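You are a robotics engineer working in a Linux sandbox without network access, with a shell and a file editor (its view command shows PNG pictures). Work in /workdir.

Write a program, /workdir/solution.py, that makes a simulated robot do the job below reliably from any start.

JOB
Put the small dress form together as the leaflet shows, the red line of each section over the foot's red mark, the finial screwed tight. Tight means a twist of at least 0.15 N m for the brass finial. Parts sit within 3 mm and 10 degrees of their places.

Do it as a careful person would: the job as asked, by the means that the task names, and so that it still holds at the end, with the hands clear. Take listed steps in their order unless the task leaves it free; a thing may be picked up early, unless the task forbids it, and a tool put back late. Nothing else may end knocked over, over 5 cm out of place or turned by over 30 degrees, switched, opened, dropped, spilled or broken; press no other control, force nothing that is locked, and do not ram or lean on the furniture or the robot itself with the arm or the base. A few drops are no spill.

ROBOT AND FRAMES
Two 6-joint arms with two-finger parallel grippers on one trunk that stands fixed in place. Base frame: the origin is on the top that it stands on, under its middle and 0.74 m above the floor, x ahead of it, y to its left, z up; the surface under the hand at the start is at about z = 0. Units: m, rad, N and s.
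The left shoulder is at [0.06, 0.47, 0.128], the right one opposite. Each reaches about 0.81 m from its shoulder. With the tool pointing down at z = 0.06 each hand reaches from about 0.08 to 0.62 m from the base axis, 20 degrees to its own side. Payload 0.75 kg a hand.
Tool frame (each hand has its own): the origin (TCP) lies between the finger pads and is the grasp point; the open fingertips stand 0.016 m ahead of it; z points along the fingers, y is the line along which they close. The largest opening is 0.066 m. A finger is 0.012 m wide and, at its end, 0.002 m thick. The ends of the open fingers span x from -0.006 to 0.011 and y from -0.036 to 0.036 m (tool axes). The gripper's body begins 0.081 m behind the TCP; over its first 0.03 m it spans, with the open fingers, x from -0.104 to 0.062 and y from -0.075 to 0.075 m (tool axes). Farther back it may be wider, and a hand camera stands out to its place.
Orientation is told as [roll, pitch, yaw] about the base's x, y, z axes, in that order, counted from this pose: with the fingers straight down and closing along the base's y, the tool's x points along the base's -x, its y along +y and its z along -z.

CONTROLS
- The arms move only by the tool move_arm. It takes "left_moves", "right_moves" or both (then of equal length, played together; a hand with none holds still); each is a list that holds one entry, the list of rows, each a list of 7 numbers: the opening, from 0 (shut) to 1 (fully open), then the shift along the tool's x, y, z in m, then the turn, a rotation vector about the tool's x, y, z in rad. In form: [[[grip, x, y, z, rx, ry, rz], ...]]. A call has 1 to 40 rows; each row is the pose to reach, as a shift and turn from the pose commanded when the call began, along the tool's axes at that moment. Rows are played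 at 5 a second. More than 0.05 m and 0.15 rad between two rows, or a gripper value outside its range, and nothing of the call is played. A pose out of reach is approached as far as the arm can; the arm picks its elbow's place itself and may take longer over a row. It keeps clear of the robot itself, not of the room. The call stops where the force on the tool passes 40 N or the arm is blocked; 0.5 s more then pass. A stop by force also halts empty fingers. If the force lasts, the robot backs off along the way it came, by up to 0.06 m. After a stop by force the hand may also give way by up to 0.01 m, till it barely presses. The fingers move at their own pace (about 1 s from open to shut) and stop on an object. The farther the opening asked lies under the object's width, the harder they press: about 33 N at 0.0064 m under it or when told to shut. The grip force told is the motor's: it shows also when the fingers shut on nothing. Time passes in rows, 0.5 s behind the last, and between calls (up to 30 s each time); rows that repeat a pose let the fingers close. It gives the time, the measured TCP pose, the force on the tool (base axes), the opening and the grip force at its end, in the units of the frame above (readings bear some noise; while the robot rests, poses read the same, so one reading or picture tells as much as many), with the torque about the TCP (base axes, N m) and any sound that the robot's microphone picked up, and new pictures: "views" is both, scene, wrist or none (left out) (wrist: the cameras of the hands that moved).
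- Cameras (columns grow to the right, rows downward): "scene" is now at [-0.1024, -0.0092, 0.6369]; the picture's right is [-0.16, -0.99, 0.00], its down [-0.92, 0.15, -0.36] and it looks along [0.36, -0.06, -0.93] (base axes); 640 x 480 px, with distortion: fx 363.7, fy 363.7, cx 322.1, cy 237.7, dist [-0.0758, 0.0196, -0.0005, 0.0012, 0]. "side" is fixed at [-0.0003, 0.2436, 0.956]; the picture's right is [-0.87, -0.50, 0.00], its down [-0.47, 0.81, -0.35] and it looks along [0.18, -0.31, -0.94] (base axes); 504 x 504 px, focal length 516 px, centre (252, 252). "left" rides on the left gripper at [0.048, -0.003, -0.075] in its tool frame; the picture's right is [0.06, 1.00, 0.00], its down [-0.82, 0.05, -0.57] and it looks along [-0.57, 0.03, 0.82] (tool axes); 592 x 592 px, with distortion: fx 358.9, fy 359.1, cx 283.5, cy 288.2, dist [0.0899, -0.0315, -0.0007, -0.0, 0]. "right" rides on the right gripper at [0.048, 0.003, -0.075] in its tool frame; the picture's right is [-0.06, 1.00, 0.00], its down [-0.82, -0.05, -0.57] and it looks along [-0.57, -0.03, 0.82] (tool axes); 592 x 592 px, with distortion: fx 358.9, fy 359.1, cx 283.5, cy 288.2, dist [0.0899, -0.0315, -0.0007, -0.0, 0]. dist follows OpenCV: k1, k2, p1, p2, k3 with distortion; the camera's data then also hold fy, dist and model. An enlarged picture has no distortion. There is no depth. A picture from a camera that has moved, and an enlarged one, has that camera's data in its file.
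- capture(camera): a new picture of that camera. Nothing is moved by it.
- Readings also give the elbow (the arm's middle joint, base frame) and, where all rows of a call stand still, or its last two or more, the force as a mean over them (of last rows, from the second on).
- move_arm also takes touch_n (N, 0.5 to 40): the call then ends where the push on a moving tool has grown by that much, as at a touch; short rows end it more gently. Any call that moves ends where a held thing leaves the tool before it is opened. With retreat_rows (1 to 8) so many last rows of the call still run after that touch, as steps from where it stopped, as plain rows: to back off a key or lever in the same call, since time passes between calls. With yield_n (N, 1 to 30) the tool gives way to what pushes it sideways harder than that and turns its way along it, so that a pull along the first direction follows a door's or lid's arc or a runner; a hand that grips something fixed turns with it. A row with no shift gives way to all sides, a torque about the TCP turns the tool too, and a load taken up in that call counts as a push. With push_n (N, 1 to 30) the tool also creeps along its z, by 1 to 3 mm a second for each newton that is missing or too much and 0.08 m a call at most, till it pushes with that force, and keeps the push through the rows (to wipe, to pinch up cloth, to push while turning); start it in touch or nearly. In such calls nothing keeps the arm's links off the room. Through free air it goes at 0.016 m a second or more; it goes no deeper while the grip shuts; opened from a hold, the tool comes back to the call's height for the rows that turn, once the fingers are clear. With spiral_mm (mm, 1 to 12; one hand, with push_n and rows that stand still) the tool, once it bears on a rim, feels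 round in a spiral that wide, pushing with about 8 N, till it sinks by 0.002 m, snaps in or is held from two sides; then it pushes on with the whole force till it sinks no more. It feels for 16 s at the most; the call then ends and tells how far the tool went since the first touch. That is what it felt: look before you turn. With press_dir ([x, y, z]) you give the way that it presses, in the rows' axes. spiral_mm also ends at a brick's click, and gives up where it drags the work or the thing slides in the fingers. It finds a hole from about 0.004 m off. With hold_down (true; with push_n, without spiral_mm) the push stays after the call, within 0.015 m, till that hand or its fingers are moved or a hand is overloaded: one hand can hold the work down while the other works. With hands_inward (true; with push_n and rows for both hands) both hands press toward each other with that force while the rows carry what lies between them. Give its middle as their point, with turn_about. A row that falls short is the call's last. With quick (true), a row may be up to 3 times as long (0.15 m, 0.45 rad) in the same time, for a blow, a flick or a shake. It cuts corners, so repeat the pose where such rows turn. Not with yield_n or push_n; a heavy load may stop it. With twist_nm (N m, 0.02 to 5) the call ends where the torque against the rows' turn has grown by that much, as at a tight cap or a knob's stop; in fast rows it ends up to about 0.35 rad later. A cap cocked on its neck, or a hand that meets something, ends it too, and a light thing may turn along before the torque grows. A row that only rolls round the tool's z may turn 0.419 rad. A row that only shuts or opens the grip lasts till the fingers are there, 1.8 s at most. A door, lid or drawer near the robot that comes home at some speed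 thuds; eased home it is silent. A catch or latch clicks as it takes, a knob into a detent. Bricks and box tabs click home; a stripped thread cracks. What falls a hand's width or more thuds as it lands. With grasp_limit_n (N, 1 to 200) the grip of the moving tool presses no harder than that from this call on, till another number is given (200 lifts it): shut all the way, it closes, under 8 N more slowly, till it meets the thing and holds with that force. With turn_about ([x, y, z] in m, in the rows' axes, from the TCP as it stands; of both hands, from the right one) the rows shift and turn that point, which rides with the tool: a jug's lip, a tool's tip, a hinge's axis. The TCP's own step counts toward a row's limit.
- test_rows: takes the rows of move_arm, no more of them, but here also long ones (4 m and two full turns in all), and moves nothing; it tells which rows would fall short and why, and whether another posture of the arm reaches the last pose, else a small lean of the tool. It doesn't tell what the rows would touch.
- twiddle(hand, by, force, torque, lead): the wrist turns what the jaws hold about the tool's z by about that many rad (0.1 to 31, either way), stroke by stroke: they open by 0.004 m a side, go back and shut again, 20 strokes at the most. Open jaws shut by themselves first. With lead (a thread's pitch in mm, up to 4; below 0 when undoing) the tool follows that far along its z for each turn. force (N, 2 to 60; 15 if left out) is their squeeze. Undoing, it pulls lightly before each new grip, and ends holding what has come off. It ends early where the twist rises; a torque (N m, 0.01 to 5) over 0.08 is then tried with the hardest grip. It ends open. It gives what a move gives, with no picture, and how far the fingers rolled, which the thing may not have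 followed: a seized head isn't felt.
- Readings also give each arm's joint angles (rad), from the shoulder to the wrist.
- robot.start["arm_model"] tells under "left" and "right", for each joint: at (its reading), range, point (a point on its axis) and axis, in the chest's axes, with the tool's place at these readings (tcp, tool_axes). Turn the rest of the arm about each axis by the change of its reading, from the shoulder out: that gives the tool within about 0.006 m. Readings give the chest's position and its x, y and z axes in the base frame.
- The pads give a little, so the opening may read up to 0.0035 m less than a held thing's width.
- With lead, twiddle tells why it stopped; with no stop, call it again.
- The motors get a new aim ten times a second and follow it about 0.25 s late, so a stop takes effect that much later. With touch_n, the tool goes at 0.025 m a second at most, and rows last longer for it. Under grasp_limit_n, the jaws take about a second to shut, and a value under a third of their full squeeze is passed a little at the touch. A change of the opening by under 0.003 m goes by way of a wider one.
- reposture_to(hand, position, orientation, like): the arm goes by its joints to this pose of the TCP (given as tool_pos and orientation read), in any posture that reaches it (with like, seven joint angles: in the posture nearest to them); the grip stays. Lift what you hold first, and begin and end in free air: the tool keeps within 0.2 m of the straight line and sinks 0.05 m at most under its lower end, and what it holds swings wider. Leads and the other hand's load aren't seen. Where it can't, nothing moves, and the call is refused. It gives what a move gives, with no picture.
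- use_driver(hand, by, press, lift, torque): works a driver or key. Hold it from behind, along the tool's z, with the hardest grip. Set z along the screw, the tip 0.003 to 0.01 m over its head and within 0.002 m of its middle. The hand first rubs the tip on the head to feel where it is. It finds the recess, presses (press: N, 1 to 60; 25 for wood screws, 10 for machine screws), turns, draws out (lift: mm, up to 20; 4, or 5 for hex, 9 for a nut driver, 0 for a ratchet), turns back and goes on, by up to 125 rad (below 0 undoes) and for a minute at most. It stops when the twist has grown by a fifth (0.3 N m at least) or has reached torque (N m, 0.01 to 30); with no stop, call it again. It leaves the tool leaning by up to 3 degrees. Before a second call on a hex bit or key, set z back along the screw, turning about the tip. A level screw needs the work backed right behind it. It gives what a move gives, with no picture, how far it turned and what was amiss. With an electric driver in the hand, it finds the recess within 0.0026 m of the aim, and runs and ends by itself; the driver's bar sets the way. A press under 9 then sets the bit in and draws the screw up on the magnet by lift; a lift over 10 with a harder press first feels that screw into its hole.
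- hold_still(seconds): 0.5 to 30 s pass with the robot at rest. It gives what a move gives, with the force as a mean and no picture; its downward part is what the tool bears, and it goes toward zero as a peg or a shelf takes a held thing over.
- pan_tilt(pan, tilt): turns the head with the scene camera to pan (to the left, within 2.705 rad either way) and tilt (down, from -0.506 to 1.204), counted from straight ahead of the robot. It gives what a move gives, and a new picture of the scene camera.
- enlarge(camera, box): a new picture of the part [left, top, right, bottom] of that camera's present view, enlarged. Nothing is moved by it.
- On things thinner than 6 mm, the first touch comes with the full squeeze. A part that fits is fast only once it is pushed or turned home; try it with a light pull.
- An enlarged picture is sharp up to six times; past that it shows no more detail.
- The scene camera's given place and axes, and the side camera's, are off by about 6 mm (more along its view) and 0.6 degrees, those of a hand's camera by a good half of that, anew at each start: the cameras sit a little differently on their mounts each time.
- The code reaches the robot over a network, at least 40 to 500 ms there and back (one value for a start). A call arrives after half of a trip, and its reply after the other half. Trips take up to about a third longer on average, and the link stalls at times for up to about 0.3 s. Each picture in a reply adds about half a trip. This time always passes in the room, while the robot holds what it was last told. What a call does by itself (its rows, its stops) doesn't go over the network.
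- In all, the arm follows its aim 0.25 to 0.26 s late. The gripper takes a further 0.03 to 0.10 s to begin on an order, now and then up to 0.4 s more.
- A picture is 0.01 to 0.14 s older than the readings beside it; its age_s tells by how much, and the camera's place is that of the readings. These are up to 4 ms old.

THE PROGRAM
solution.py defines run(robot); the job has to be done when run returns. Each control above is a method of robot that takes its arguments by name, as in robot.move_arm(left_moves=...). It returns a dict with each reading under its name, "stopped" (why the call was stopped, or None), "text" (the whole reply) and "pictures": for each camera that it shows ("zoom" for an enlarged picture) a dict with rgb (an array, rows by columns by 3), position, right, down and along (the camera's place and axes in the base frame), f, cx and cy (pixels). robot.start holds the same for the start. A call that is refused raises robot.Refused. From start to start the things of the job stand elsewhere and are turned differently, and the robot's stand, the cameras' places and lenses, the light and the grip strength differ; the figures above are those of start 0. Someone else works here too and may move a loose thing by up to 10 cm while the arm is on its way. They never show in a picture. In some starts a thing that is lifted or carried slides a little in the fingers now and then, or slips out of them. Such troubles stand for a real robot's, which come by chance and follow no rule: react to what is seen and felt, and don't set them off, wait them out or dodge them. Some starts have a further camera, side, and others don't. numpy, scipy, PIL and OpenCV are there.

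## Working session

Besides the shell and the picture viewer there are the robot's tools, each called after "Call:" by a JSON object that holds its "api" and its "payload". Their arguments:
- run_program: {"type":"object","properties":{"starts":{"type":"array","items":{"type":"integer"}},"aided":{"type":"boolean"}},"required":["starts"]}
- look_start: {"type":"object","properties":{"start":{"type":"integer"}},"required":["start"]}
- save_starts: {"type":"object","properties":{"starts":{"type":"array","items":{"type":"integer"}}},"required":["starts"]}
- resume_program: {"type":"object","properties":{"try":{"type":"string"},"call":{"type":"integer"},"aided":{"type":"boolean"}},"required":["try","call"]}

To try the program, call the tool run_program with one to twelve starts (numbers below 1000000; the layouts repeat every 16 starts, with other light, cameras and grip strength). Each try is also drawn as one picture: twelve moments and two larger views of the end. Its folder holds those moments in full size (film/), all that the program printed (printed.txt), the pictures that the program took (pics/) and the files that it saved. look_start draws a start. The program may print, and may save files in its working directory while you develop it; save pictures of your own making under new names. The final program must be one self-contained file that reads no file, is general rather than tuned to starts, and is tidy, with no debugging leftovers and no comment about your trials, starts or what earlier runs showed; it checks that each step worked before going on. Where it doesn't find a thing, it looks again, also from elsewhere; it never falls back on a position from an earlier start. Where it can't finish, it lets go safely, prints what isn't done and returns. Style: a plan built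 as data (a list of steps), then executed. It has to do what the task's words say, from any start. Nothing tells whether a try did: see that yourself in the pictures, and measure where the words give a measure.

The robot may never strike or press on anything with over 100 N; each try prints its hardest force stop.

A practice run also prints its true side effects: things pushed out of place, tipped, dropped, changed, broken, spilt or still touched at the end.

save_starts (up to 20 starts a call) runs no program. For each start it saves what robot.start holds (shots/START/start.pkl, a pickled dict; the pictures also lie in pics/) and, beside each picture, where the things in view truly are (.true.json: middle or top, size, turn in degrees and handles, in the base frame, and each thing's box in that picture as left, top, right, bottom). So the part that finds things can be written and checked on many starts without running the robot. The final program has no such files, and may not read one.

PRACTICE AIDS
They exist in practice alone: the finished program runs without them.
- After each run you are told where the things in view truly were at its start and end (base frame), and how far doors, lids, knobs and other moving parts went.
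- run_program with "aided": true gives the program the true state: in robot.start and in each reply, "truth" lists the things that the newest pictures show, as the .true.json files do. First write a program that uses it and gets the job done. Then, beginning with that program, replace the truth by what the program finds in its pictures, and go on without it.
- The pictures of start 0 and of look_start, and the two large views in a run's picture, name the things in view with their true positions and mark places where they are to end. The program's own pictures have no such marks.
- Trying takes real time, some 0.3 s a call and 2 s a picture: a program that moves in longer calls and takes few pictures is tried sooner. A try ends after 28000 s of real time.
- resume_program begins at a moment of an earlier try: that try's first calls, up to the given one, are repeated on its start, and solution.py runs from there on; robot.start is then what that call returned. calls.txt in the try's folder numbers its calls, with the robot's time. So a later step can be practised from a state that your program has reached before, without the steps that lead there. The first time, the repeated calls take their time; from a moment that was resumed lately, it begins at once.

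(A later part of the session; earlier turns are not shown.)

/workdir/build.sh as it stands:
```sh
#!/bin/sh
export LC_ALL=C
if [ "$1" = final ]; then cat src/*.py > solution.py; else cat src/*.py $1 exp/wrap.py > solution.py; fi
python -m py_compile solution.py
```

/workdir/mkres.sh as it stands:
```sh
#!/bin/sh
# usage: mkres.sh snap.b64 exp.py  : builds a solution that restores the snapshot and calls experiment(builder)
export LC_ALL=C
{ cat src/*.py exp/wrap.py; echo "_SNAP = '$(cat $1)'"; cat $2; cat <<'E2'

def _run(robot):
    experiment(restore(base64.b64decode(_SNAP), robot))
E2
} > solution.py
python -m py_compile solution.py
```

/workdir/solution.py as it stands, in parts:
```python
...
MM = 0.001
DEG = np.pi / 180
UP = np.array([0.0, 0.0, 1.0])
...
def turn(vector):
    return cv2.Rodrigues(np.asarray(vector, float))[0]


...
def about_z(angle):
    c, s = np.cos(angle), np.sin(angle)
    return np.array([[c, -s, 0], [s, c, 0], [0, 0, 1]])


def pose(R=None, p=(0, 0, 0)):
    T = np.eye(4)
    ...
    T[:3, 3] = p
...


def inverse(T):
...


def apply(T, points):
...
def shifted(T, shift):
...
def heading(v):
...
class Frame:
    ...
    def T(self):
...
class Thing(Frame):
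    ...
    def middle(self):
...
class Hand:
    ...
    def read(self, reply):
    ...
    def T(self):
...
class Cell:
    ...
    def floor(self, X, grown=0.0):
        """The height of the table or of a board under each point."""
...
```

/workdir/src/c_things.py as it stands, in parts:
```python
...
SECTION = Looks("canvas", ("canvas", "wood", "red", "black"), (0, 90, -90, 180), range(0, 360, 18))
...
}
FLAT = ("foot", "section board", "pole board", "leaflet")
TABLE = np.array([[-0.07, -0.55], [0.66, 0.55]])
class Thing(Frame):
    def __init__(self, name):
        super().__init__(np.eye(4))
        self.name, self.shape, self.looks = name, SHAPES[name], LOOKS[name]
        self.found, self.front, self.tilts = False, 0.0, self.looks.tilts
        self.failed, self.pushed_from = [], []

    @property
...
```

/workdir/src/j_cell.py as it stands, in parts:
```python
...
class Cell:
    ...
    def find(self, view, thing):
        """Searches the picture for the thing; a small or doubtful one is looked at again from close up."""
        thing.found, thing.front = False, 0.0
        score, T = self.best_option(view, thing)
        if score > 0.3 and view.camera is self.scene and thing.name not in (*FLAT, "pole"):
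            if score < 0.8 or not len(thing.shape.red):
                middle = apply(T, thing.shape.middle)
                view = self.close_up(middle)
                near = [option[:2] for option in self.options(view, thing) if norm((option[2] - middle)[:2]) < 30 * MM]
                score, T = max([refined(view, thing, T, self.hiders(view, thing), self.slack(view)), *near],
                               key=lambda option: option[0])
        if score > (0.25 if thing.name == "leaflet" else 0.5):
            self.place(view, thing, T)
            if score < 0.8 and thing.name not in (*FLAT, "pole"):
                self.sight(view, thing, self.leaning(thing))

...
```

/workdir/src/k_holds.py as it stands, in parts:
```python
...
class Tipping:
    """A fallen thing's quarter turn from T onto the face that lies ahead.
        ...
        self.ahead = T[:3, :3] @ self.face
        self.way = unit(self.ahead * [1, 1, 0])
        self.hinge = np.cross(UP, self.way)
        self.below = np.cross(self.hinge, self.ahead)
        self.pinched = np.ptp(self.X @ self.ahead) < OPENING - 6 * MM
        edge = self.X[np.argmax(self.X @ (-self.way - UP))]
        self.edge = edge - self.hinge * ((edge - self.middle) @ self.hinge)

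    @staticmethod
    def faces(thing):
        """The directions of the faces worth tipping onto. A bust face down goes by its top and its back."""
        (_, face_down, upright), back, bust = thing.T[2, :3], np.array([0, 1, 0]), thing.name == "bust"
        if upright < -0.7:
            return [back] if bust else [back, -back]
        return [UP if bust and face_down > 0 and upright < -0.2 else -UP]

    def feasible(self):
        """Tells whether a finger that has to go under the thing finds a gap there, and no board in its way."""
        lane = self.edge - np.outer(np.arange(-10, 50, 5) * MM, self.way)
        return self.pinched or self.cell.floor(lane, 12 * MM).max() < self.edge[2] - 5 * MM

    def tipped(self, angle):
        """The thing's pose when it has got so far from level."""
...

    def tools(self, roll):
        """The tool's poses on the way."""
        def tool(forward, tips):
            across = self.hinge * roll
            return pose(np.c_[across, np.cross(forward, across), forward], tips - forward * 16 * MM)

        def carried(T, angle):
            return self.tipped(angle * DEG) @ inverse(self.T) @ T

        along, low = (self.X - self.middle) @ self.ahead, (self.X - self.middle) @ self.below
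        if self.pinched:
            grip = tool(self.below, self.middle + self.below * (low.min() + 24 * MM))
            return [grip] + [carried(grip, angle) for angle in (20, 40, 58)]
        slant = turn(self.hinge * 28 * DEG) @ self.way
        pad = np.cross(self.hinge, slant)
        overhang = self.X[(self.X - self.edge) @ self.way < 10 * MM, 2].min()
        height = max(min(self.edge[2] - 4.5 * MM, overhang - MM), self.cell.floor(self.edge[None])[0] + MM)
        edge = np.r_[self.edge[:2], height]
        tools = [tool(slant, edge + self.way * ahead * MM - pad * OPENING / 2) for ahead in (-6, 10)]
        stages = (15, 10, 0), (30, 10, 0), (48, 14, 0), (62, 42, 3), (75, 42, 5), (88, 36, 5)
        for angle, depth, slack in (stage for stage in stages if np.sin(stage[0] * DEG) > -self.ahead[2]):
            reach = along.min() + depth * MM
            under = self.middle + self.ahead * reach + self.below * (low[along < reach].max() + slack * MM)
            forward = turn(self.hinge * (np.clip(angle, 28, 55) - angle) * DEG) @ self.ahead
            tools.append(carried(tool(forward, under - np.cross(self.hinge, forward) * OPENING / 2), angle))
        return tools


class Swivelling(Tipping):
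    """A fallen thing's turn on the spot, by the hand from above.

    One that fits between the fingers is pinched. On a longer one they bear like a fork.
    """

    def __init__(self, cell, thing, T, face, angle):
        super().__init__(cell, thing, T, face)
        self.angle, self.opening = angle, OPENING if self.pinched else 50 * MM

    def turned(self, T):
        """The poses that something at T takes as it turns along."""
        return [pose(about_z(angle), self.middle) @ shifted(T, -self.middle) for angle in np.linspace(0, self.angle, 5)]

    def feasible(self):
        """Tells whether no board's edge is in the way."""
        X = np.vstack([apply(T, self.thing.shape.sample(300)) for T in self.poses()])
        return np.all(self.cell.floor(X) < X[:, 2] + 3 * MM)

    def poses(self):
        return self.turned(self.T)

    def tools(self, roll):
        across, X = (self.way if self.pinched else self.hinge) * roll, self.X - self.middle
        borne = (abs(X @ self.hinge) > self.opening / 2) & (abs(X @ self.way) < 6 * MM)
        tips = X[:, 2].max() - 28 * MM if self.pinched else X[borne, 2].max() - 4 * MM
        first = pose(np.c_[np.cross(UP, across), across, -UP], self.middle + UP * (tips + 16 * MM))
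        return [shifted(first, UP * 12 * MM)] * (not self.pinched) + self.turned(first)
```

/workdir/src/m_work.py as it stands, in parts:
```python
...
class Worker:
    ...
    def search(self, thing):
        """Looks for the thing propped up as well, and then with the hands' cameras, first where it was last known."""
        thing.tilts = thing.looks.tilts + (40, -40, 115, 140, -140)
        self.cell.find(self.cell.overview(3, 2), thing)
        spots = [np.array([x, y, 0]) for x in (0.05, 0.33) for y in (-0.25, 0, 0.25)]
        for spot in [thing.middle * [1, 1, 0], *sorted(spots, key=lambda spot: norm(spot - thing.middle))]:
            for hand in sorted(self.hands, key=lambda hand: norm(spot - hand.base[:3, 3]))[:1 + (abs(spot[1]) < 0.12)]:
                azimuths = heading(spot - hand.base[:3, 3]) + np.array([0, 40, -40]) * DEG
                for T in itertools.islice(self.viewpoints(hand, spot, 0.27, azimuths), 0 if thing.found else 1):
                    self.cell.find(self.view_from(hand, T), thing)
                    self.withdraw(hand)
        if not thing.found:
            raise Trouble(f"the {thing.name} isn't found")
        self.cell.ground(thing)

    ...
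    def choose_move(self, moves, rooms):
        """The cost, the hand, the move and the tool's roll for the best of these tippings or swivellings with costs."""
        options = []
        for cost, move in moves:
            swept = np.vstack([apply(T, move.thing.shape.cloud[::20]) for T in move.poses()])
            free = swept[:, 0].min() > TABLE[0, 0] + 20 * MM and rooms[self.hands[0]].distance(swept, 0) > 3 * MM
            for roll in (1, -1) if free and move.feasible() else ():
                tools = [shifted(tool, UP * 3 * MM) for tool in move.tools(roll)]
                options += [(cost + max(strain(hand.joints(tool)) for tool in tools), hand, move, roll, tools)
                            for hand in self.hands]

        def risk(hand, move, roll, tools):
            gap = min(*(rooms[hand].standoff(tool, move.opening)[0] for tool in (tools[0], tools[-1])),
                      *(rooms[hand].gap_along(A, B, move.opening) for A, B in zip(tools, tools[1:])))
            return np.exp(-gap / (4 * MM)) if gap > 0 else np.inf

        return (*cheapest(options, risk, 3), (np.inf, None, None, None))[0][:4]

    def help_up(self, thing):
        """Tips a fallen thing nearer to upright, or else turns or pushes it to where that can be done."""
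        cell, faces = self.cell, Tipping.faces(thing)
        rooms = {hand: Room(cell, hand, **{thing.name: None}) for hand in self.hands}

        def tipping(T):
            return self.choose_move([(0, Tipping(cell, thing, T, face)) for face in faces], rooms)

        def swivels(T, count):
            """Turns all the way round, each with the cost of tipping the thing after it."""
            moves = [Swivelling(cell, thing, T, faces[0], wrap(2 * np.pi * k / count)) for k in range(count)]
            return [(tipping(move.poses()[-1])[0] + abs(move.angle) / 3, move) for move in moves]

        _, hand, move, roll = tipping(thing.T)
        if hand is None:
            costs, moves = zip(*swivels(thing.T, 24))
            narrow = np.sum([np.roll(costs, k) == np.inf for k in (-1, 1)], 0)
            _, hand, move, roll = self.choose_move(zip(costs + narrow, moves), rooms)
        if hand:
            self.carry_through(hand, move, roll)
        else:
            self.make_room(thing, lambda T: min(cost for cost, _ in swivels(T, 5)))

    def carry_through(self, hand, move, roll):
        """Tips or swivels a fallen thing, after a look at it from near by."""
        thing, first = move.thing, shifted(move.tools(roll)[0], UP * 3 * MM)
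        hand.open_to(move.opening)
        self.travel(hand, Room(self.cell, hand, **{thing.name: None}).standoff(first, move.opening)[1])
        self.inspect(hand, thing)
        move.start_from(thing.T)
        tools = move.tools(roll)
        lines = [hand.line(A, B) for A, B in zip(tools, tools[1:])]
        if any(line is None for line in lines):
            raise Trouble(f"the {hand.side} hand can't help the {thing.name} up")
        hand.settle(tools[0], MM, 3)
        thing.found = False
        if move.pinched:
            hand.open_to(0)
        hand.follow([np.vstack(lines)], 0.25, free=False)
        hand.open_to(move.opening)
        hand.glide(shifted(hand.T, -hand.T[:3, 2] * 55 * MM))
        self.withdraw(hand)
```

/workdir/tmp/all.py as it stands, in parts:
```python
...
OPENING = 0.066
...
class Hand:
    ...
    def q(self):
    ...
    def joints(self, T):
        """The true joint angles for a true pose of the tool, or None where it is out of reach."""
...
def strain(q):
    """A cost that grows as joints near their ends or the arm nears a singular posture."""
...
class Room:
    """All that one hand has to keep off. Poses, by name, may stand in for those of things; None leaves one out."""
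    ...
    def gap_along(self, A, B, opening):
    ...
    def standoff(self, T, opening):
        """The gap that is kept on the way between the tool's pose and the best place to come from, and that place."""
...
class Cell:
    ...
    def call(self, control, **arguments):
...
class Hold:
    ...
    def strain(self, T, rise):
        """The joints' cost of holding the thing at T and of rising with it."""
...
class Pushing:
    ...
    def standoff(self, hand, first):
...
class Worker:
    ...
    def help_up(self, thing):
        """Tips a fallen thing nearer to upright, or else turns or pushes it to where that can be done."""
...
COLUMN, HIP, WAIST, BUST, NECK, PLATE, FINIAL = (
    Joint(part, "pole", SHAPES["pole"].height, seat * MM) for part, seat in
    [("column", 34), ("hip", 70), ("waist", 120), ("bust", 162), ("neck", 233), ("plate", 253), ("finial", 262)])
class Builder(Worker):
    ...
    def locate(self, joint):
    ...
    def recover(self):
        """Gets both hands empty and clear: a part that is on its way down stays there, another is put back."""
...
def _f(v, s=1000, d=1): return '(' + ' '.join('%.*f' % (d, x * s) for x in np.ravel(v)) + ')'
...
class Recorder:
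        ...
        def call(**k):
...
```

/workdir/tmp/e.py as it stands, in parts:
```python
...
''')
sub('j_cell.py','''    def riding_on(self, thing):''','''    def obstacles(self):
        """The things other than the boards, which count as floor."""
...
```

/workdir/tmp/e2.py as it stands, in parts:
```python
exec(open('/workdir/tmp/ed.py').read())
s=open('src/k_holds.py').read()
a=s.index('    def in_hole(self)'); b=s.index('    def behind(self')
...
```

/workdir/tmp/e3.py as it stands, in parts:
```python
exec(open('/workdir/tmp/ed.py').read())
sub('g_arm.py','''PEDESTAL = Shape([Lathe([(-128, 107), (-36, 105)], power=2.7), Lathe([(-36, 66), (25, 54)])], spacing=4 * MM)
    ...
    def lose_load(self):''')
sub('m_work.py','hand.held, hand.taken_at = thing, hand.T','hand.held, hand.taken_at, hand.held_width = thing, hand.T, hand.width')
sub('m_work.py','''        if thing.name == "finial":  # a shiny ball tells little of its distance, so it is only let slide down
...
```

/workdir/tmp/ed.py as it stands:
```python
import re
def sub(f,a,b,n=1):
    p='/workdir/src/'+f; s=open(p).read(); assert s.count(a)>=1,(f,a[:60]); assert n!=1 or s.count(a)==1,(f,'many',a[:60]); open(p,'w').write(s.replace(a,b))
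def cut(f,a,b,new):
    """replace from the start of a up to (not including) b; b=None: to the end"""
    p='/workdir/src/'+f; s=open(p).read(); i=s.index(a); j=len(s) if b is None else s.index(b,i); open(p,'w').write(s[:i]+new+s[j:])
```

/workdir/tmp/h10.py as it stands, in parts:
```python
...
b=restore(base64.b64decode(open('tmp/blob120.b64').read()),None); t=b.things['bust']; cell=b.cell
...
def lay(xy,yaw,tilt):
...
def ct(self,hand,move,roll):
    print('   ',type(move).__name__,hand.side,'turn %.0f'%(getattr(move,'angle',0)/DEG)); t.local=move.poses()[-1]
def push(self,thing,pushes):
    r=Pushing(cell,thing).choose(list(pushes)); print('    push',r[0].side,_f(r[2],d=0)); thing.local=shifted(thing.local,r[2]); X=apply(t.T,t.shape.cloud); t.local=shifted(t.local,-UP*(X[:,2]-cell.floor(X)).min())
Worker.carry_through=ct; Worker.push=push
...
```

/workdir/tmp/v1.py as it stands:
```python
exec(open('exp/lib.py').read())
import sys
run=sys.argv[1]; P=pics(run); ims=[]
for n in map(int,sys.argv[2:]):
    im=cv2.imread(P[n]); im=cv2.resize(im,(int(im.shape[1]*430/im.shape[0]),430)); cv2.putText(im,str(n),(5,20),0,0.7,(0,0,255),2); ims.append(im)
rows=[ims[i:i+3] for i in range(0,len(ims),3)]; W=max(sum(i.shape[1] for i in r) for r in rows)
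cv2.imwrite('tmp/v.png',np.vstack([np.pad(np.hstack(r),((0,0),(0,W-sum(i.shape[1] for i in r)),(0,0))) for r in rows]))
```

View /workdir/tmp/v.png

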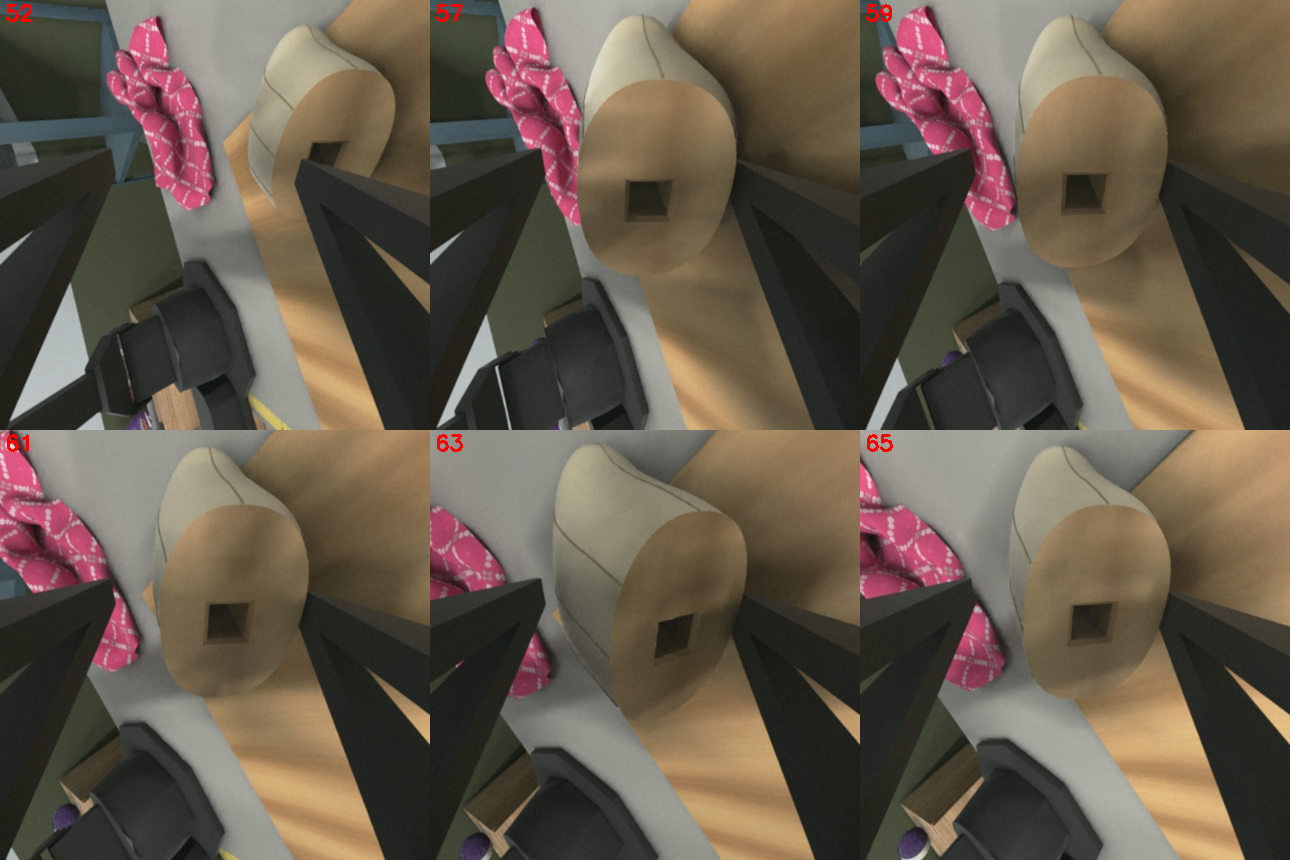

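```bash
cd /workdir && export LC_ALL=C OMP_NUM_THREADS=1 && grep -n -A14 "slant = turn" runs/037_start120/solution.py; python - <<'E'
exec(open('/workdir/tmp/ed.py').read())
p='src/k_holds.py'; s=open(p).read()
a=s.index('    @staticmethod\n    def faces'); b=s.index('    def feasible')
s=s[:a]+s[b:]
a=s.index('    def tools(self, roll):\n        """The tool\'s poses on the way."""'); b=s.index('class Swivelling')
old=open('runs/037_start120/solution.py').read()
scoop=old[old.index('        slant = turn(self.hinge'):old.index('        return tools\n',old.index('        slant = turn(self.hinge'))]
s=s[:a]+'''    def tool(self, roll, forward, tips):
        """The pose that points the tool forward, with the point between its fingertips at tips."""
        across = self.hinge * roll
        return pose(np.c_[across, np.cross(forward, across), forward], tips - forward * 16 * MM)

    def tools(self, roll):
        """The tool's poses on the way."""
        def carried(T, angle):
            return self.tipped(angle * DEG) @ inverse(self.T) @ T

        along, low = (self.X - self.middle) @ self.ahead, (self.X - self.middle) @ self.below
        if self.pinched:
            grip = self.tool(roll, self.below, self.middle + self.below * (low.min() + 24 * MM))
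            return [grip] + [carried(grip, angle) for angle in (20, 40, 58)]
'''+scoop.replace('tool(slant','self.tool(roll, slant').replace('tool(forward','self.tool(roll, forward')+'''        return tools


class Flipping(Tipping):
    """The bust's half turn from its front onto its back, held by its raised underside."""

    def start_from(self, T):
        super().start_from(T)
        self.pinched = True

    def poses(self):
        tools = self.tools(1)
        return [tool @ inverse(tools[0]) @ self.T for tool in tools]

    def tools(self, roll):
        slant = turn(self.hinge * 30 * DEG) @ self.way
        grip = self.tool(roll, slant, self.edge + (slant * 12 - np.cross(self.hinge, slant) * 26) * MM)
        rolling = [shifted(grip, UP * 40 * MM) @ pose(about_z(-roll * angle * DEG)) for angle in (0, 60, 120, 180)]
        X = apply(rolling[-1] @ inverse(grip), self.X)
        return [grip, *rolling, shifted(rolling[-1], -UP * (X[:, 2] - self.cell.floor(X)).min())]


'''+s[b:]+'''

def ways_up(cell, thing, T):
    """The moves that bring a fallen thing nearer to upright. The bust can only be raised from its back."""
    back, bust = np.array([0, 1, 0]), thing.name == "bust"
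    if T[2, 2] < -0.7:
        return [Tipping(cell, thing, T, face) for face in ([back] if bust else [back, -back])]
    return [Flipping(cell, thing, T, UP) if bust and T[2, 1] > 0 else Tipping(cell, thing, T, -UP)]
'''
open(p,'w').write(s)
sub('m_work.py','''        cell, faces = self.cell, Tipping.faces(thing)
''','''        cell, face = self.cell, ways_up(self.cell, thing, thing.T)[0].face
''')
sub('m_work.py','''[(0, Tipping(cell, thing, T, face)) for face in faces]''','''[(0, move) for move in ways_up(cell, thing, T)]''')
sub('m_work.py','faces[0], wrap','face, wrap')
sub('m_work.py','for the best of these tippings or swivellings with costs."""','for the best of these costs and moves."""')
sub('m_work.py','"""Tips or swivels a fallen thing, after','"""Makes the move with a fallen thing, after')
s=open('tmp/h10.py').read()
s=s.replace("t.local=move.poses()[-1]\n","t.local=move.poses()[-1]\n    if type(move) is Flipping: lay(t.middle[:2]-move.way[:2]*.008,heading(move.way)/DEG-90,-89)\n")
open('tmp/h10.py','w').write(s)
E
./build.sh; awk 'length>120{print FILENAME": "FNR}' src/*.py; timeout 200 python -u tmp/h10.py 0
```

```text
1805:        slant = turn(self.hinge * 28 * DEG) @ self.way
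1806-        pad = np.cross(self.hinge, slant)
1807-        edge = np.r_[self.edge[:2], max(self.edge[2] - 4.5 * MM, self.cell.floor(self.edge[None])[0] + MM)]
1808-        tools = [tool(slant, edge + self.way * ahead * MM - pad * OPENING / 2) for ahead in (-6, 10)]
1809-        for angle, depth, slack in ((15, 10, 0), (30, 10, 0), (48, 14, 0), (62, 42, 3), (75, 42, 5), (88, 42, 5)):
1810-            reach = along.min() + depth * MM
1811-            under = self.middle + self.ahead * reach + self.below * (low[along < reach].max() + slack * MM)
1812-            forward = turn(self.hinge * (np.clip(angle, 28, 55) - angle) * DEG) @ self.ahead
1813-            tools.append(carried(tool(forward, under - np.cross(self.hinge, forward) * OPENING / 2), angle))
1814-        return tools
1815-
1816-
1817-# ---------------------------------------------------------------- looking, taking and putting down
1818-
1819-class Worker:
(258 152 31) yaw 99
    push left (-57 57 0)
    push left (-14 -4 0)
    push left (-42 0 0)
    push left (-33 0 0)
    push left (-32 -9 0)
    98s no
(258 152 31) yaw 279
    push left (52 30 0)
    push left (-40 69 0)
    push left (-14 4 0)
    Swivelling left turn -135
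    Flipping right turn 0
    92s no
(316 -17 24) yaw 5
```

```bash
cd /workdir && export LC_ALL=C OMP_NUM_THREADS=1 && sed -e '/^rng=/,$d' tmp/h10.py > tmp/h12.py && cat >> tmp/h12.py <<'E'
rooms={h:Room(cell,h,bust=None) for h in b.hands}; hand=b.hands[0]
for yaw in range(0,360,30):
    lay((.258,.152),yaw,113); m=ways_up(cell,t,t.T)[0]
    print('heading %.0f'%(heading(m.way)/DEG))
    for roll in (1,-1):
        tools=[shifted(x,UP*3*MM) for x in m.tools(roll)]; qs=[hand.joints(x) for x in tools]
        print('  ',roll,[None if q is None else '%.1f/%.1f'%(q[5],strain(q)) for q in qs],_f([rooms[hand].gap_along(A,B,OPENING) for A,B in zip(tools,tools[1:])],d=0),_f([rooms[hand].standoff(tools[k],OPENING)[0] for k in (0,-1)],d=0)) if any(q is not None for q in qs) else 0
E
python tmp/h12.py 0
```

```text
heading -90
   1 ['-2.1/0.1', '-2.3/0.1', None, '1.9/0.1', '0.8/0.1', '1.0/0.0'] (9 -1000 -1000 27 10) (7 7)
   -1 ['1.1/0.0', '0.8/0.1', '1.9/0.1', None, '-2.3/0.1', '-2.2/0.1'] (9 27 -1000 -1000 10) (7 7)
heading -60
heading -30
   1 ['-1.1/0.1', '-0.8/0.1', '-1.9/0.1', None, '2.3/0.1', '2.1/0.1'] (10 38 -1000 -1000 24) (10 24)
   -1 ['2.1/0.1', '2.3/0.1', None, '-1.9/0.1', '-0.8/0.1', '-1.0/0.1'] (10 -1000 -1000 38 24) (10 24)
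heading -0
   1 ['-0.9/0.0', '-0.8/0.0', '-1.8/0.0', None, '2.4/0.0', '2.3/0.0'] (10 38 -1000 -1000 24) (10 24)
   -1 ['2.2/0.0', '2.4/0.0', None, '-1.8/0.0', '-0.8/0.0', '-0.9/0.0'] (10 -1000 -1000 38 24) (10 24)
heading 30
   1 ['-0.9/0.0', '-0.8/0.0', '-1.8/0.0', None, '2.3/0.0', '2.3/0.0'] (-2 2 -1000 -1000 23) (-1 10)
   -1 ['2.3/0.0', '2.3/0.0', None, '-1.8/0.0', '-0.8/0.0', '-0.9/0.0'] (3 -1000 -1000 2 -2) (3 -1)
heading 60
   1 ['-1.0/0.1', '-0.9/0.1', '-2.0/0.1', None, '2.2/0.1', '2.2/0.1'] (-9 -9 -1000 -1000 -9) (-4 -4)
   -1 ['2.2/0.1', '2.2/0.1', None, '-2.0/0.1', '-0.9/0.1', '-0.9/0.1'] (-9 -1000 -1000 -9 -9) (-4 -4)
heading 90
heading 120
heading 150
heading 180
   1 ['-2.2/0.1', '-2.2/0.2', None, '2.0/0.2', '0.9/0.2', '1.0/0.1'] (-7 -1000 -1000 -6 -6) (-4 -4)
   -1 ['1.0/0.1', '0.9/0.2', '2.0/0.2', None, '-2.2/0.2', '-2.2/0.1'] (-5 -6 -1000 -1000 -6) (-2 -4)
heading -150
   1 ['-2.3/0.0', '-2.3/0.1', '2.9/1.0', '1.8/0.0', '0.8/0.0', '0.9/0.0'] (18 -1000 33 10 1) (18 1)
   -1 ['0.9/0.0', '0.8/0.0', '1.8/0.0', '2.9/1.0', '-2.3/0.1', '-2.3/0.1'] (-1 10 33 -1000 30) (-1 30)
heading -120
   1 ['-2.2/0.0', '-2.4/0.1', '2.9/0.7', '1.8/0.0', '0.8/0.0', '0.9/0.0'] (11 -1000 38 30 11) (7 9)
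   -1 ['0.9/0.0', '0.8/0.0', '1.8/0.0', '2.9/0.7', '-2.4/0.1', '-2.3/0.1'] (11 30 38 -1000 11) (7 9)
```

```bash
cd /workdir && export LC_ALL=C OMP_NUM_THREADS=1 && sed -i 's/about_z(-roll \* angle \* DEG)/about_z(roll * angle * DEG)/' src/k_holds.py && python tmp/h12.py 0 && timeout 100 python -u tmp/h10.py 0
```

```text
heading -90
   1 ['-2.1/0.1', '-2.3/0.1', '-1.3/0.1', '-0.2/0.1', '0.8/0.1', '1.0/0.0'] (9 24 -1 3 10) (7 7)
   -1 ['1.1/0.0', '0.8/0.1', '-0.2/0.1', '-1.3/0.1', '-2.3/0.1', '-2.2/0.1'] (9 3 -0 24 10) (7 7)
heading -60
heading -30
   1 ['-1.1/0.1', '-0.8/0.1', '0.2/0.1', '1.3/0.1', '2.3/0.1', '2.1/0.1'] (10 34 30 34 24) (10 24)
   -1 ['2.1/0.1', '2.3/0.1', '1.3/0.1', '0.2/0.1', '-0.8/0.1', '-1.0/0.1'] (10 34 30 34 24) (10 24)
heading -0
   1 ['-0.9/0.0', '-0.8/0.0', '0.3/0.0', '1.3/0.0', '2.4/0.0', '2.3/0.0'] (10 34 30 34 24) (10 24)
   -1 ['2.2/0.0', '2.4/0.0', '1.3/0.0', '0.3/0.0', '-0.8/0.0', '-0.9/0.0'] (10 34 30 34 24) (10 24)
heading 30
   1 ['-0.9/0.0', '-0.8/0.0', '0.2/0.0', '1.3/0.0', '2.3/0.0', '2.3/0.0'] (-2 2 30 32 23) (-1 10)
   -1 ['2.3/0.0', '2.3/0.0', '1.3/0.0', '0.2/0.0', '-0.8/0.0', '-0.9/0.0'] (3 32 30 2 -2) (3 -1)
heading 60
   1 ['-1.0/0.1', '-0.9/0.1', '0.1/0.1', '1.2/0.1', '2.2/0.1', '2.2/0.1'] (-9 -9 -5 -9 -9) (-4 -4)
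   -1 ['2.2/0.1', '2.2/0.1', '1.2/0.1', '0.1/0.1', '-0.9/0.1', '-0.9/0.1'] (-9 -9 -9 -5 -9) (-4 -4)
heading 90
heading 120
heading 150
heading 180
   1 ['-2.2/0.1', '-2.2/0.2', '-1.2/0.2', '-0.1/0.2', '0.9/0.2', '1.0/0.1'] (-7 -6 -6 -4 -6) (-4 -4)
   -1 ['1.0/0.1', '0.9/0.2', '-0.1/0.2', '-1.2/0.2', '-2.2/0.2', '-2.2/0.1'] (-5 -6 -4 -6 -6) (-2 -4)
heading -150
   1 ['-2.3/0.0', '-2.3/0.1', '-1.3/0.0', '-0.2/0.0', '0.8/0.0', '0.9/0.0'] (18 25 24 10 1) (18 1)
   -1 ['0.9/0.0', '0.8/0.0', '-0.2/0.0', '-1.3/0.0', '-2.3/0.1', '-2.3/0.1'] (-1 10 24 25 30) (-1 30)
heading -120
   1 ['-2.2/0.0', '-2.4/0.1', '-1.3/0.0', '-0.3/0.0', '0.8/0.0', '0.9/0.0'] (11 2 -1 15 11) (7 9)
   -1 ['0.9/0.0', '0.8/0.0', '-0.3/0.0', '-1.3/0.0', '-2.4/0.1', '-2.3/0.1'] (11 15 -0 2 11) (7 9)
(258 152 31) yaw 99
    Flipping left turn 0
    Swivelling left turn 150
    Tipping left turn 0
    4s UP
(258 152 31) yaw 279
    Swivelling left turn 135
    Flipping left turn 0
    Swivelling left turn 75
    Tipping left turn 0
    9s UP
(316 -17 24) yaw 5
    Flipping left turn 0
    push left (-0 -60 0)
    push left (-11 -41 0)
    push right (-0 -42 0)
    push right (-11 -41 0)
    49s no
(241 167 31) yaw 15
    Flipping left turn 0
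    Swivelling left turn -75
    Tipping left turn 0
    4s UP
(55 303 24) yaw 329
    Swivelling left turn 150
    Flipping left turn 0
    Swivelling left turn -30
    Tipping left turn 0
    8s UP
(232 282 31) yaw 196
```

```bash
cd /workdir && export LC_ALL=C OMP_NUM_THREADS=1 && cat > tmp/x.py <<'E'
def experiment(b):
    b.recover()
    t=b.things['bust']; _fo=Hand.follow
    def follow(hand,lines,pace=1.0,**k):
        _fo(hand,lines,pace,**k)
        if pace==0.25: b.cell.call('capture',camera=hand.side)
    Hand.follow=follow
    b.locate(BUST)
    for k in range(4):
        try:
            if t.T[2,2]>0.7: break
            b.help_up(t); b.locate(BUST); print(_f(t.middle),_f(t.T[2,:3],1,2))
        except Trouble as e: print(e); b.recover(); b.locate(BUST)
E
./mkres.sh tmp/blob120.b64 tmp/x.py
```

```text
(no output)
```

Call:
{"api": "resume_program", "payload": {"try": "037_start120", "call": 237}}

```text
start 120: the program ran to its end; ended at 763 s after 18 calls; force stops 0; side effects: none; picture: runs/043_start120/film.png
truly, at the start (base frame, m): iron foot middle [0.188, -0.06, 0.02], turned -90.0 degrees; square pole middle [0.124, -0.331, 0.028], turned 78.0 degrees; wooden column middle [0.277, -0.051, 0.018], turned 1.0 degrees; hip section middle [0.071, 0.33, 0.025], turned -18.0 degrees; waist section middle [0.027, 0.17, 0.029], turned 22.0 degrees; bust section middle [0.197, 0.211, 0.044], turned -173.0 degrees; neck piece middle [0.232, 0.034, 0.01], turned -175.0 degrees; neck plate middle [0.179, 0.081, 0.013], turned -169.0 degrees; brass finial middle [0.016, -0.109, 0.015], turned 9.0 degrees; yellow t-shirt middle [0.372, -0.544, 0.009], its own corners (two of the hem, then the upper outer ends) [[0.438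, -0.423, 0.002], [0.431, -0.425, 0.016], [0.509, -0.525, 0.009], [0.518, -0.535, 0.01]], the middle of its top edge [0.276, -0.447, 0.023], 32% lying open; dress form leaflet middle [0.449, -0.095, 0.133], turned -93.0 degrees; section board middle [0.162, 0.171, 0.004], turned -87.0 degrees; pink scarf middle [0.395, 0.408, 0.018], its own corners [[0.434, 0.383, 0.001], [0.495, 0.49, 0.001], [0.3, 0.501, 0.001], [0.266, 0.341, 0.001]], 37% lying open; pole board middle [0.138, -0.273, 0.011], turned -102.0 degrees
truly, at the end (base frame, m): iron foot middle [0.19, -0.059, 0.02], turned -91.0 degrees; square pole middle [0.19, -0.06, 0.146], turned 179.0 degrees; wooden column middle [0.191, -0.06, 0.062], turned -1.0 degrees; hip section middle [0.192, -0.059, 0.105], turned -91.0 degrees; waist section middle [0.19, -0.059, 0.151], turned -91.0 degrees; bust section middle [0.252, 0.152, 0.031], turned -170.0 degrees; neck piece middle [0.232, 0.034, 0.01], turned -175.0 degrees; neck plate middle [0.179, 0.081, 0.013], turned -169.0 degrees; brass finial middle [0.016, -0.109, 0.015], turned 9.0 degrees; pink scarf middle [0.395, 0.408, 0.018], its own corners [[0.434, 0.383, 0.001], [0.495, 0.49, 0.001], [0.3, 0.501, 0.001], [0.266, 0.341, 0.001]], 37% lying open; yellow t-shirt middle [0.372, -0.544, 0.009], its own corners (two of the hem, then the upper outer ends) [[0.438, -0.423, 0.002], [0.431, -0.425, 0.016], [0.509, -0.525, 0.009], [0.518, -0.535, 0.01]], the middle of its top edge [0.276, -0.447, 0.023], 32% lying open; pole board middle [0.138, -0.273, 0.011], turned -102.0 degrees; dress form leaflet middle [0.449, -0.095, 0.133], turned -93.0 degrees; section board middle [0.162, 0.171, 0.004], turned -87.0 degrees
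the bust can't be pushed to a better place
the bust can't be pushed to a better place
the bust can't be pushed to a better place
the bust can't be pushed to a better place
calls 18 real 71s cpu 27s troubles 4
```

```bash
cd /workdir && export LC_ALL=C OMP_NUM_THREADS=1 && cut -c1-140 runs/043_start120/notes.txt | grep -v " see " | head -30; grep -E "bust" runs/043_start120/notes.txt | head -20; python tmp/v1.py 043_start120 10
```

```text
  0 RECOVER 5s
  1 CHECK_TABLE 6s
  9    cand bust 0.51
 10   find bust True (263 160 15) tilt 89
 10 HELP_UP bust 29s
 10 MAKE_ROOM bust  34s
 10 PUSH bust  34s
 10 TROUBLE the bust can't be pushed to a better place
 10 RECOVER 34s
 10 CHECK_TABLE 34s
 12 HELP_UP bust 42s
 12 MAKE_ROOM bust  45s
 12 PUSH bust  45s
 12 TROUBLE the bust can't be pushed to a better place
 12 RECOVER 45s
 12 CHECK_TABLE 45s
 14 HELP_UP bust 51s
 14 MAKE_ROOM bust  55s
 14 PUSH bust  55s
 14 TROUBLE the bust can't be pushed to a better place
 14 RECOVER 55s
 14 CHECK_TABLE 55s
 16 HELP_UP bust 62s
 16 MAKE_ROOM bust  65s
 16 PUSH bust  65s
 16 TROUBLE the bust can't be pushed to a better place
 16 RECOVER 65s
 16 CHECK_TABLE 65s
  9    cand bust 0.51
 10    see scene bust True 0.57 n248 d3.1 first 0.52 (0.3 0.1 -0.4)(-0.1 -0.2 -0.1)
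 10   find bust True (263 160 15) tilt 89
 10 HELP_UP bust 29s
 10 MAKE_ROOM bust  34s
 10 PUSH bust  34s
 10 TROUBLE the bust can't be pushed to a better place
 12    see scene bust True 0.47 n58 d1.9 (0.2 0.2 -0.6)(0.3 -0.0 0.1)
 12 HELP_UP bust 42s
 12 MAKE_ROOM bust  45s
 12 PUSH bust  45s
 12 TROUBLE the bust can't be pushed to a better place
 14    see scene bust True 0.45 n58 d1.8 (0.2 0.2 -0.5)(0.3 0.0 0.1)
 14 HELP_UP bust 51s
 14 MAKE_ROOM bust  55s
 14 PUSH bust  55s
 14 TROUBLE the bust can't be pushed to a better place
 16    see scene bust True 0.48 n58 d1.7 (0.2 0.1 -0.5)(0.1 0.0 0.1)
 16 HELP_UP bust 62s
 16 MAKE_ROOM bust  65s
```

View /workdir/tmp/v.png

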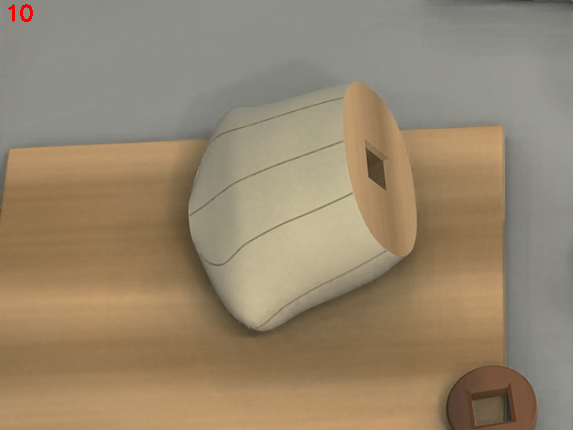

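```bash
cd /workdir && cat src/f_find.py
```

```text
# ---------------------------------------------------------------- finding things

HALF_TURN = pose(about_z(np.pi))


def red_vote(view, shape, T, hiders):
    """Millimetres of the red line that show where they should, less half those that a sharp picture lacks."""
    X = apply(T, shape.red[:, 0])
    facing = np.sum(shape.red[:, 2] @ T[:3, :3].T * unit(view.eye - X), 1)
    shown = np.flatnonzero((facing > 0.2) & view.inside(view.project(X)))
    shown = shown[in_sight(X[shown], view.eye, [(shape, T, -0.3 * MM), *hiders])]
    if not len(shown):
        return 0.0
    across = X[shown, None] + np.outer([-9, -3, -1.5, 0, 1.5, 3, 9], T[:3, 0]) * MM
    shades = view.sample(view.shades, view.project(across))
    redness = shades[..., 1] - np.maximum(shades[..., 2] - 0.12, 0)
    red = np.clip((redness[:, 1:-1].max(1) - redness[:, [0, -1]].max(1) - 0.2) / 0.2, 0, 1).sum()
    lacking = red < 3 and view.scale(T[:3, 3]) * MM > 0.75
    return red - lacking * np.sum(facing[shown] > 0.5) / 2


def mark_of(thing, tilt):
    """What gives the thing away at this tilt: a colour or the hole, its place on the thing and its radius."""
    if thing.looks.mark == "canvas" and tilt in (0, 180):
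        return "hole", UP * thing.shape.height * (tilt == 0), 6 * MM
    box = thing.shape.solids[1].box if thing.name == "pole" else thing.shape.box
    return thing.looks.mark, box.mean(0), np.sort(box[1] - box[0])[1] / 2


def seeds(view, mark, radius, height, hiders, count=5):
    """Places at this height where the mark gathers at about its size."""
    step = max(2 * MM, radius / 20)
    grid = np.stack(np.meshgrid(*(np.arange(a, b, step) for a, b in TABLE.T), [height]), -1)[:, :, 0]
    pixels = view.project(grid)

    def blur(values, size):
        return cv2.GaussianBlur(values.astype(np.float32), (0, 0), size / step)

    if mark == "hole":
        light, wood = blur(view.sample(view.shades, pixels)[..., 0], MM), blur(view.colour(pixels, "wood"), MM)
        ring = [np.round(level(a)[:2] * 11 * MM / step).astype(int) for a in np.arange(12) * np.pi / 6]
        light_around, wood_around = (np.array([np.roll(m, k, (0, 1)) for k in ring]) for m in (light, wood))
        gathered = (light_around.mean(0) - 0.5 * light_around.std(0) - blur(light, 3 * MM) - 0.15) * wood_around.mean(0)
    else:
        marked = view.colour(pixels, mark)
        gathered = blur(marked, 0.55 * radius) - 2 * blur(marked, 2 * radius)
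    peaks = (gathered == cv2.dilate(gathered, np.ones([int(2 * radius / step) | 1] * 2, np.uint8))) & (gathered > 0.03)
    places = grid[peaks][np.argsort(-gathered[peaks])]
    return places[in_sight(places + 0.03 * (places - view.eye), view.eye, hiders) | (radius > 0.05)][:count]


def rest_spreads(thing, T):
    """How far a thing that was just found may be from where it seems, as the arguments of scatter."""
    middle = pose(None, apply(T, thing.shape.middle))
    if thing.name in FLAT:
        return np.array([20, 20, 0.3]) * MM, np.array([0.1, 0.1, 20]) * DEG, middle
    return np.array([20, 20, 5]) * MM, np.array([4 if thing.name == "pole" else 10] * 2 + [30]) * DEG, middle


def pushed(thing):
    """The upset of a flat thing that someone has pushed over the table."""
    return np.array([35, 35, 0.1]) * MM, np.array([0.1, 0.1, 12]) * DEG, pose(None, thing.middle)


def patches(view, thing, T):
    """Pixels just inside the thing's outline, which should show its colours, and just outside, which shouldn't."""
    shape = thing.shape
    cloud = shape.solids[0].corners.reshape(-1, 3) if thing.name == "pole" else shape.sample(500)
    hull = cv2.convexHull(view.project(apply(T, cloud)).astype(np.float32))[:, 0]
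    loop = np.vstack([hull, hull[:1]])
    run = np.r_[0, np.cumsum(norm(np.diff(loop, axis=0)))]
    rim = np.stack([np.interp(np.arange(40) * run[-1] / 40, run, loop[:, k]) for k in (0, 1)], 1)
    outward = unit(np.roll(rim, -1, 0) - np.roll(rim, 1, 0))[:, ::-1] * [1, -1]
    aside = outward * view.scale(T[:3, 3]) * (3 * MM + 0.02 * np.ptp(shape.box, axis=0)[0])
    return [(rim - aside, thing.looks.colours, 0.5), (rim + aside, (thing.looks.mark,), -0.5)]


def likeness(view, thing, sighting, hiders):
    """How well edges, colours and the red line agree with the thing in that pose."""
    if sighting.count < 20:
        return 0.0
    within, without = (view.colour(patch[view.inside(patch) | ~view.inside(patch).any()], *names).mean()
                       for patch, names, _ in patches(view, thing, sighting.T))
    return (sighting.share * min(1, (within - without) / 0.6)
            + 0.06 * np.tanh(red_vote(view, thing.shape, sighting.T, hiders) / 15))


def laid_out(view, thing, R, spot, place, reach):
    """The score and the pose of the thing, turned so, where it fits best with its spot about at the place."""
    T, score = pose(R, place - R @ spot), 0.0
    for _ in range(1 + (reach > 40 * MM)):
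        trace = view.trace(thing.shape, T, spacing=4)
        if len(trace) > 20:
            T, score = view.slide(T, trace, reach, 2 * MM + reach / 25, patches(view, thing, T))
            T = pose(R, view.at_height(view.project(apply(T, spot)), place[2]) - R @ spot)
    return score, T


def refined(view, thing, T, hiders, slack):
    """Likeness and pose of the thing, fitted from T on. Slack is the covariance that the camera's error adds."""
    sighting = view.fit(thing.shape, T, T, scatter(T, *rest_spreads(thing, T)) + slack(T), hiders)
    tilt = angle_between(sighting.T[:3, 2], UP) / DEG
    off = min(abs(tilt - abs(resting)) for resting in thing.tilts) * DEG
    return likeness(view, thing, sighting, hiders) - 0.04 * (tilt > 45) - 0.5 * off ** 2, sighting.T


def candidates(view, thing, hiders, slack):
    """Likeness and pose of the thing wherever it may be."""
    results = []
    for tilt in thing.tilts:
        mark, spot, radius = mark_of(thing, tilt)
        tipped = about_x(tilt * DEG)
        height = spot @ tipped[2] - (thing.shape.cloud @ tipped[2]).min() + (0 if thing.name in FLAT else 5 * MM)
        for place in seeds(view, mark, radius, height, hiders):
            tried = [laid_out(view, thing, about_z(yaw * DEG) @ tipped, spot, place, 4 * MM + 0.5 * radius)
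                     for yaw in thing.looks.turns]
            results += [refined(view, thing, T, hiders, slack)
                        for score, T in sorted(tried, key=lambda t: -t[0])[:3] if score > 0.4]
    return results
```

```bash
cd /workdir && export LC_ALL=C OMP_NUM_THREADS=1 && python - <<'E'
exec(open('/workdir/tmp/ed.py').read())
sub('c_things.py','''        self.found, self.front, self.tilts = False, 0.0, self.looks.tilts
        self.failed, self.pushed_from = [], []
''','''        self.found, self.front, self.failed, self.pushed_from = False, 0.0, [], []
        self.tilts = (0, FACE_DOWN, -90, 180) if name == "bust" else self.looks.tilts
''')
sub('c_things.py','''FLAT = ("foot",''','''FACE_DOWN = 114  # the bust's tilt when it lies on its chest
FLAT = ("foot",''')
sub('m_work.py','(40, -40, 115, 140, -140)','(40, -40, FACE_DOWN, 140, -140)')
sub('j_cell.py','''        if score > (0.25 if thing.name == "leaflet" else 0.5):
''','''        fallen = thing.looks is SECTION and score and T[2, 2] < 0.7
        if score > (0.25 if thing.name == "leaflet" else 0.6 if fallen else 0.5):
''')
E
sed -i "s/^    b.recover()$/    b.recover(); b.things['bust'].tilts=Thing('bust').tilts/" tmp/x.py; ./mkres.sh tmp/blob120.b64 tmp/x.py; cat tmp/x.py | head -3
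```

```text
def experiment(b):
    b.recover(); b.things['bust'].tilts=Thing('bust').tilts
    t=b.things['bust']; _fo=Hand.follow
```

Call:
{"api": "resume_program", "payload": {"try": "037_start120", "call": 237}}

```text
start 120: the program ran to its end; ended at 1064 s after 106 calls; force stops 0; side effects: none; picture: runs/044_start120/film.png
truly, at the start (base frame, m): iron foot middle [0.188, -0.06, 0.02], turned -90.0 degrees; square pole middle [0.124, -0.331, 0.028], turned 78.0 degrees; wooden column middle [0.277, -0.051, 0.018], turned 1.0 degrees; hip section middle [0.071, 0.33, 0.025], turned -18.0 degrees; waist section middle [0.027, 0.17, 0.029], turned 22.0 degrees; bust section middle [0.197, 0.211, 0.044], turned -173.0 degrees; neck piece middle [0.232, 0.034, 0.01], turned -175.0 degrees; neck plate middle [0.179, 0.081, 0.013], turned -169.0 degrees; brass finial middle [0.016, -0.109, 0.015], turned 9.0 degrees; yellow t-shirt middle [0.372, -0.544, 0.009], its own corners (two of the hem, then the upper outer ends) [[0.438, -0.423, 0.002], [0.431, -0.425, 0.016], [0.509, -0.525, 0.009], [0.518, -0.535, 0.01]], the middle of its top edge [0.276, -0.447, 0.023], 32% lying open; dress form leaflet middle [0.449, -0.095, 0.133], turned -93.0 degrees; section board middle [0.162, 0.171, 0.004], turned -87.0 degrees; pink scarf middle [0.395, 0.408, 0.018], its own corners [[0.434, 0.383, 0.001], [0.495, 0.49, 0.001], [0.3, 0.501, 0.001], [0.266, 0.341, 0.001]], 37% lying open; pole board middle [0.138, -0.273, 0.011], turned -102.0 degrees
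truly, at the end (base frame, m): iron foot middle [0.19, -0.059, 0.02], turned -91.0 degrees; square pole middle [0.19, -0.06, 0.146], turned 179.0 degrees; wooden column middle [0.191, -0.06, 0.062], turned -1.0 degrees; hip section middle [0.192, -0.059, 0.105], turned -91.0 degrees; waist section middle [0.19, -0.059, 0.151], turned -91.0 degrees; bust section middle [0.283, 0.179, 0.035], turned -59.0 degrees; neck piece middle [0.232, 0.034, 0.01], turned -175.0 degrees; neck plate middle [0.179, 0.081, 0.013], turned -169.0 degrees; brass finial middle [0.016, -0.109, 0.015], turned 9.0 degrees; pink scarf middle [0.395, 0.408, 0.018], its own corners [[0.434, 0.383, 0.001], [0.495, 0.49, 0.001], [0.3, 0.501, 0.001], [0.266, 0.341, 0.001]], 37% lying open; yellow t-shirt middle [0.372, -0.544, 0.009], its own corners (two of the hem, then the upper outer ends) [[0.438, -0.423, 0.002], [0.431, -0.425, 0.016], [0.509, -0.525, 0.009], [0.518, -0.535, 0.01]], the middle of its top edge [0.276, -0.447, 0.023], 32% lying open; pole board middle [0.138, -0.273, 0.011], turned -102.0 degrees; section board middle [0.162, 0.171, 0.004], turned -87.0 degrees; dress form leaflet middle [0.449, -0.095, 0.133], turned -93.0 degrees
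(255.1 151.4 31.4) (0.00 0.92 -0.39)
(255.2 149.5 31.7) (-0.00 0.92 -0.39)
(243.9 151.5 35.0) (0.00 -0.98 -0.18)
(289.1 180.4 34.8) (-0.00 -1.00 0.02)
calls 106 real 470s cpu 70s troubles 0
```

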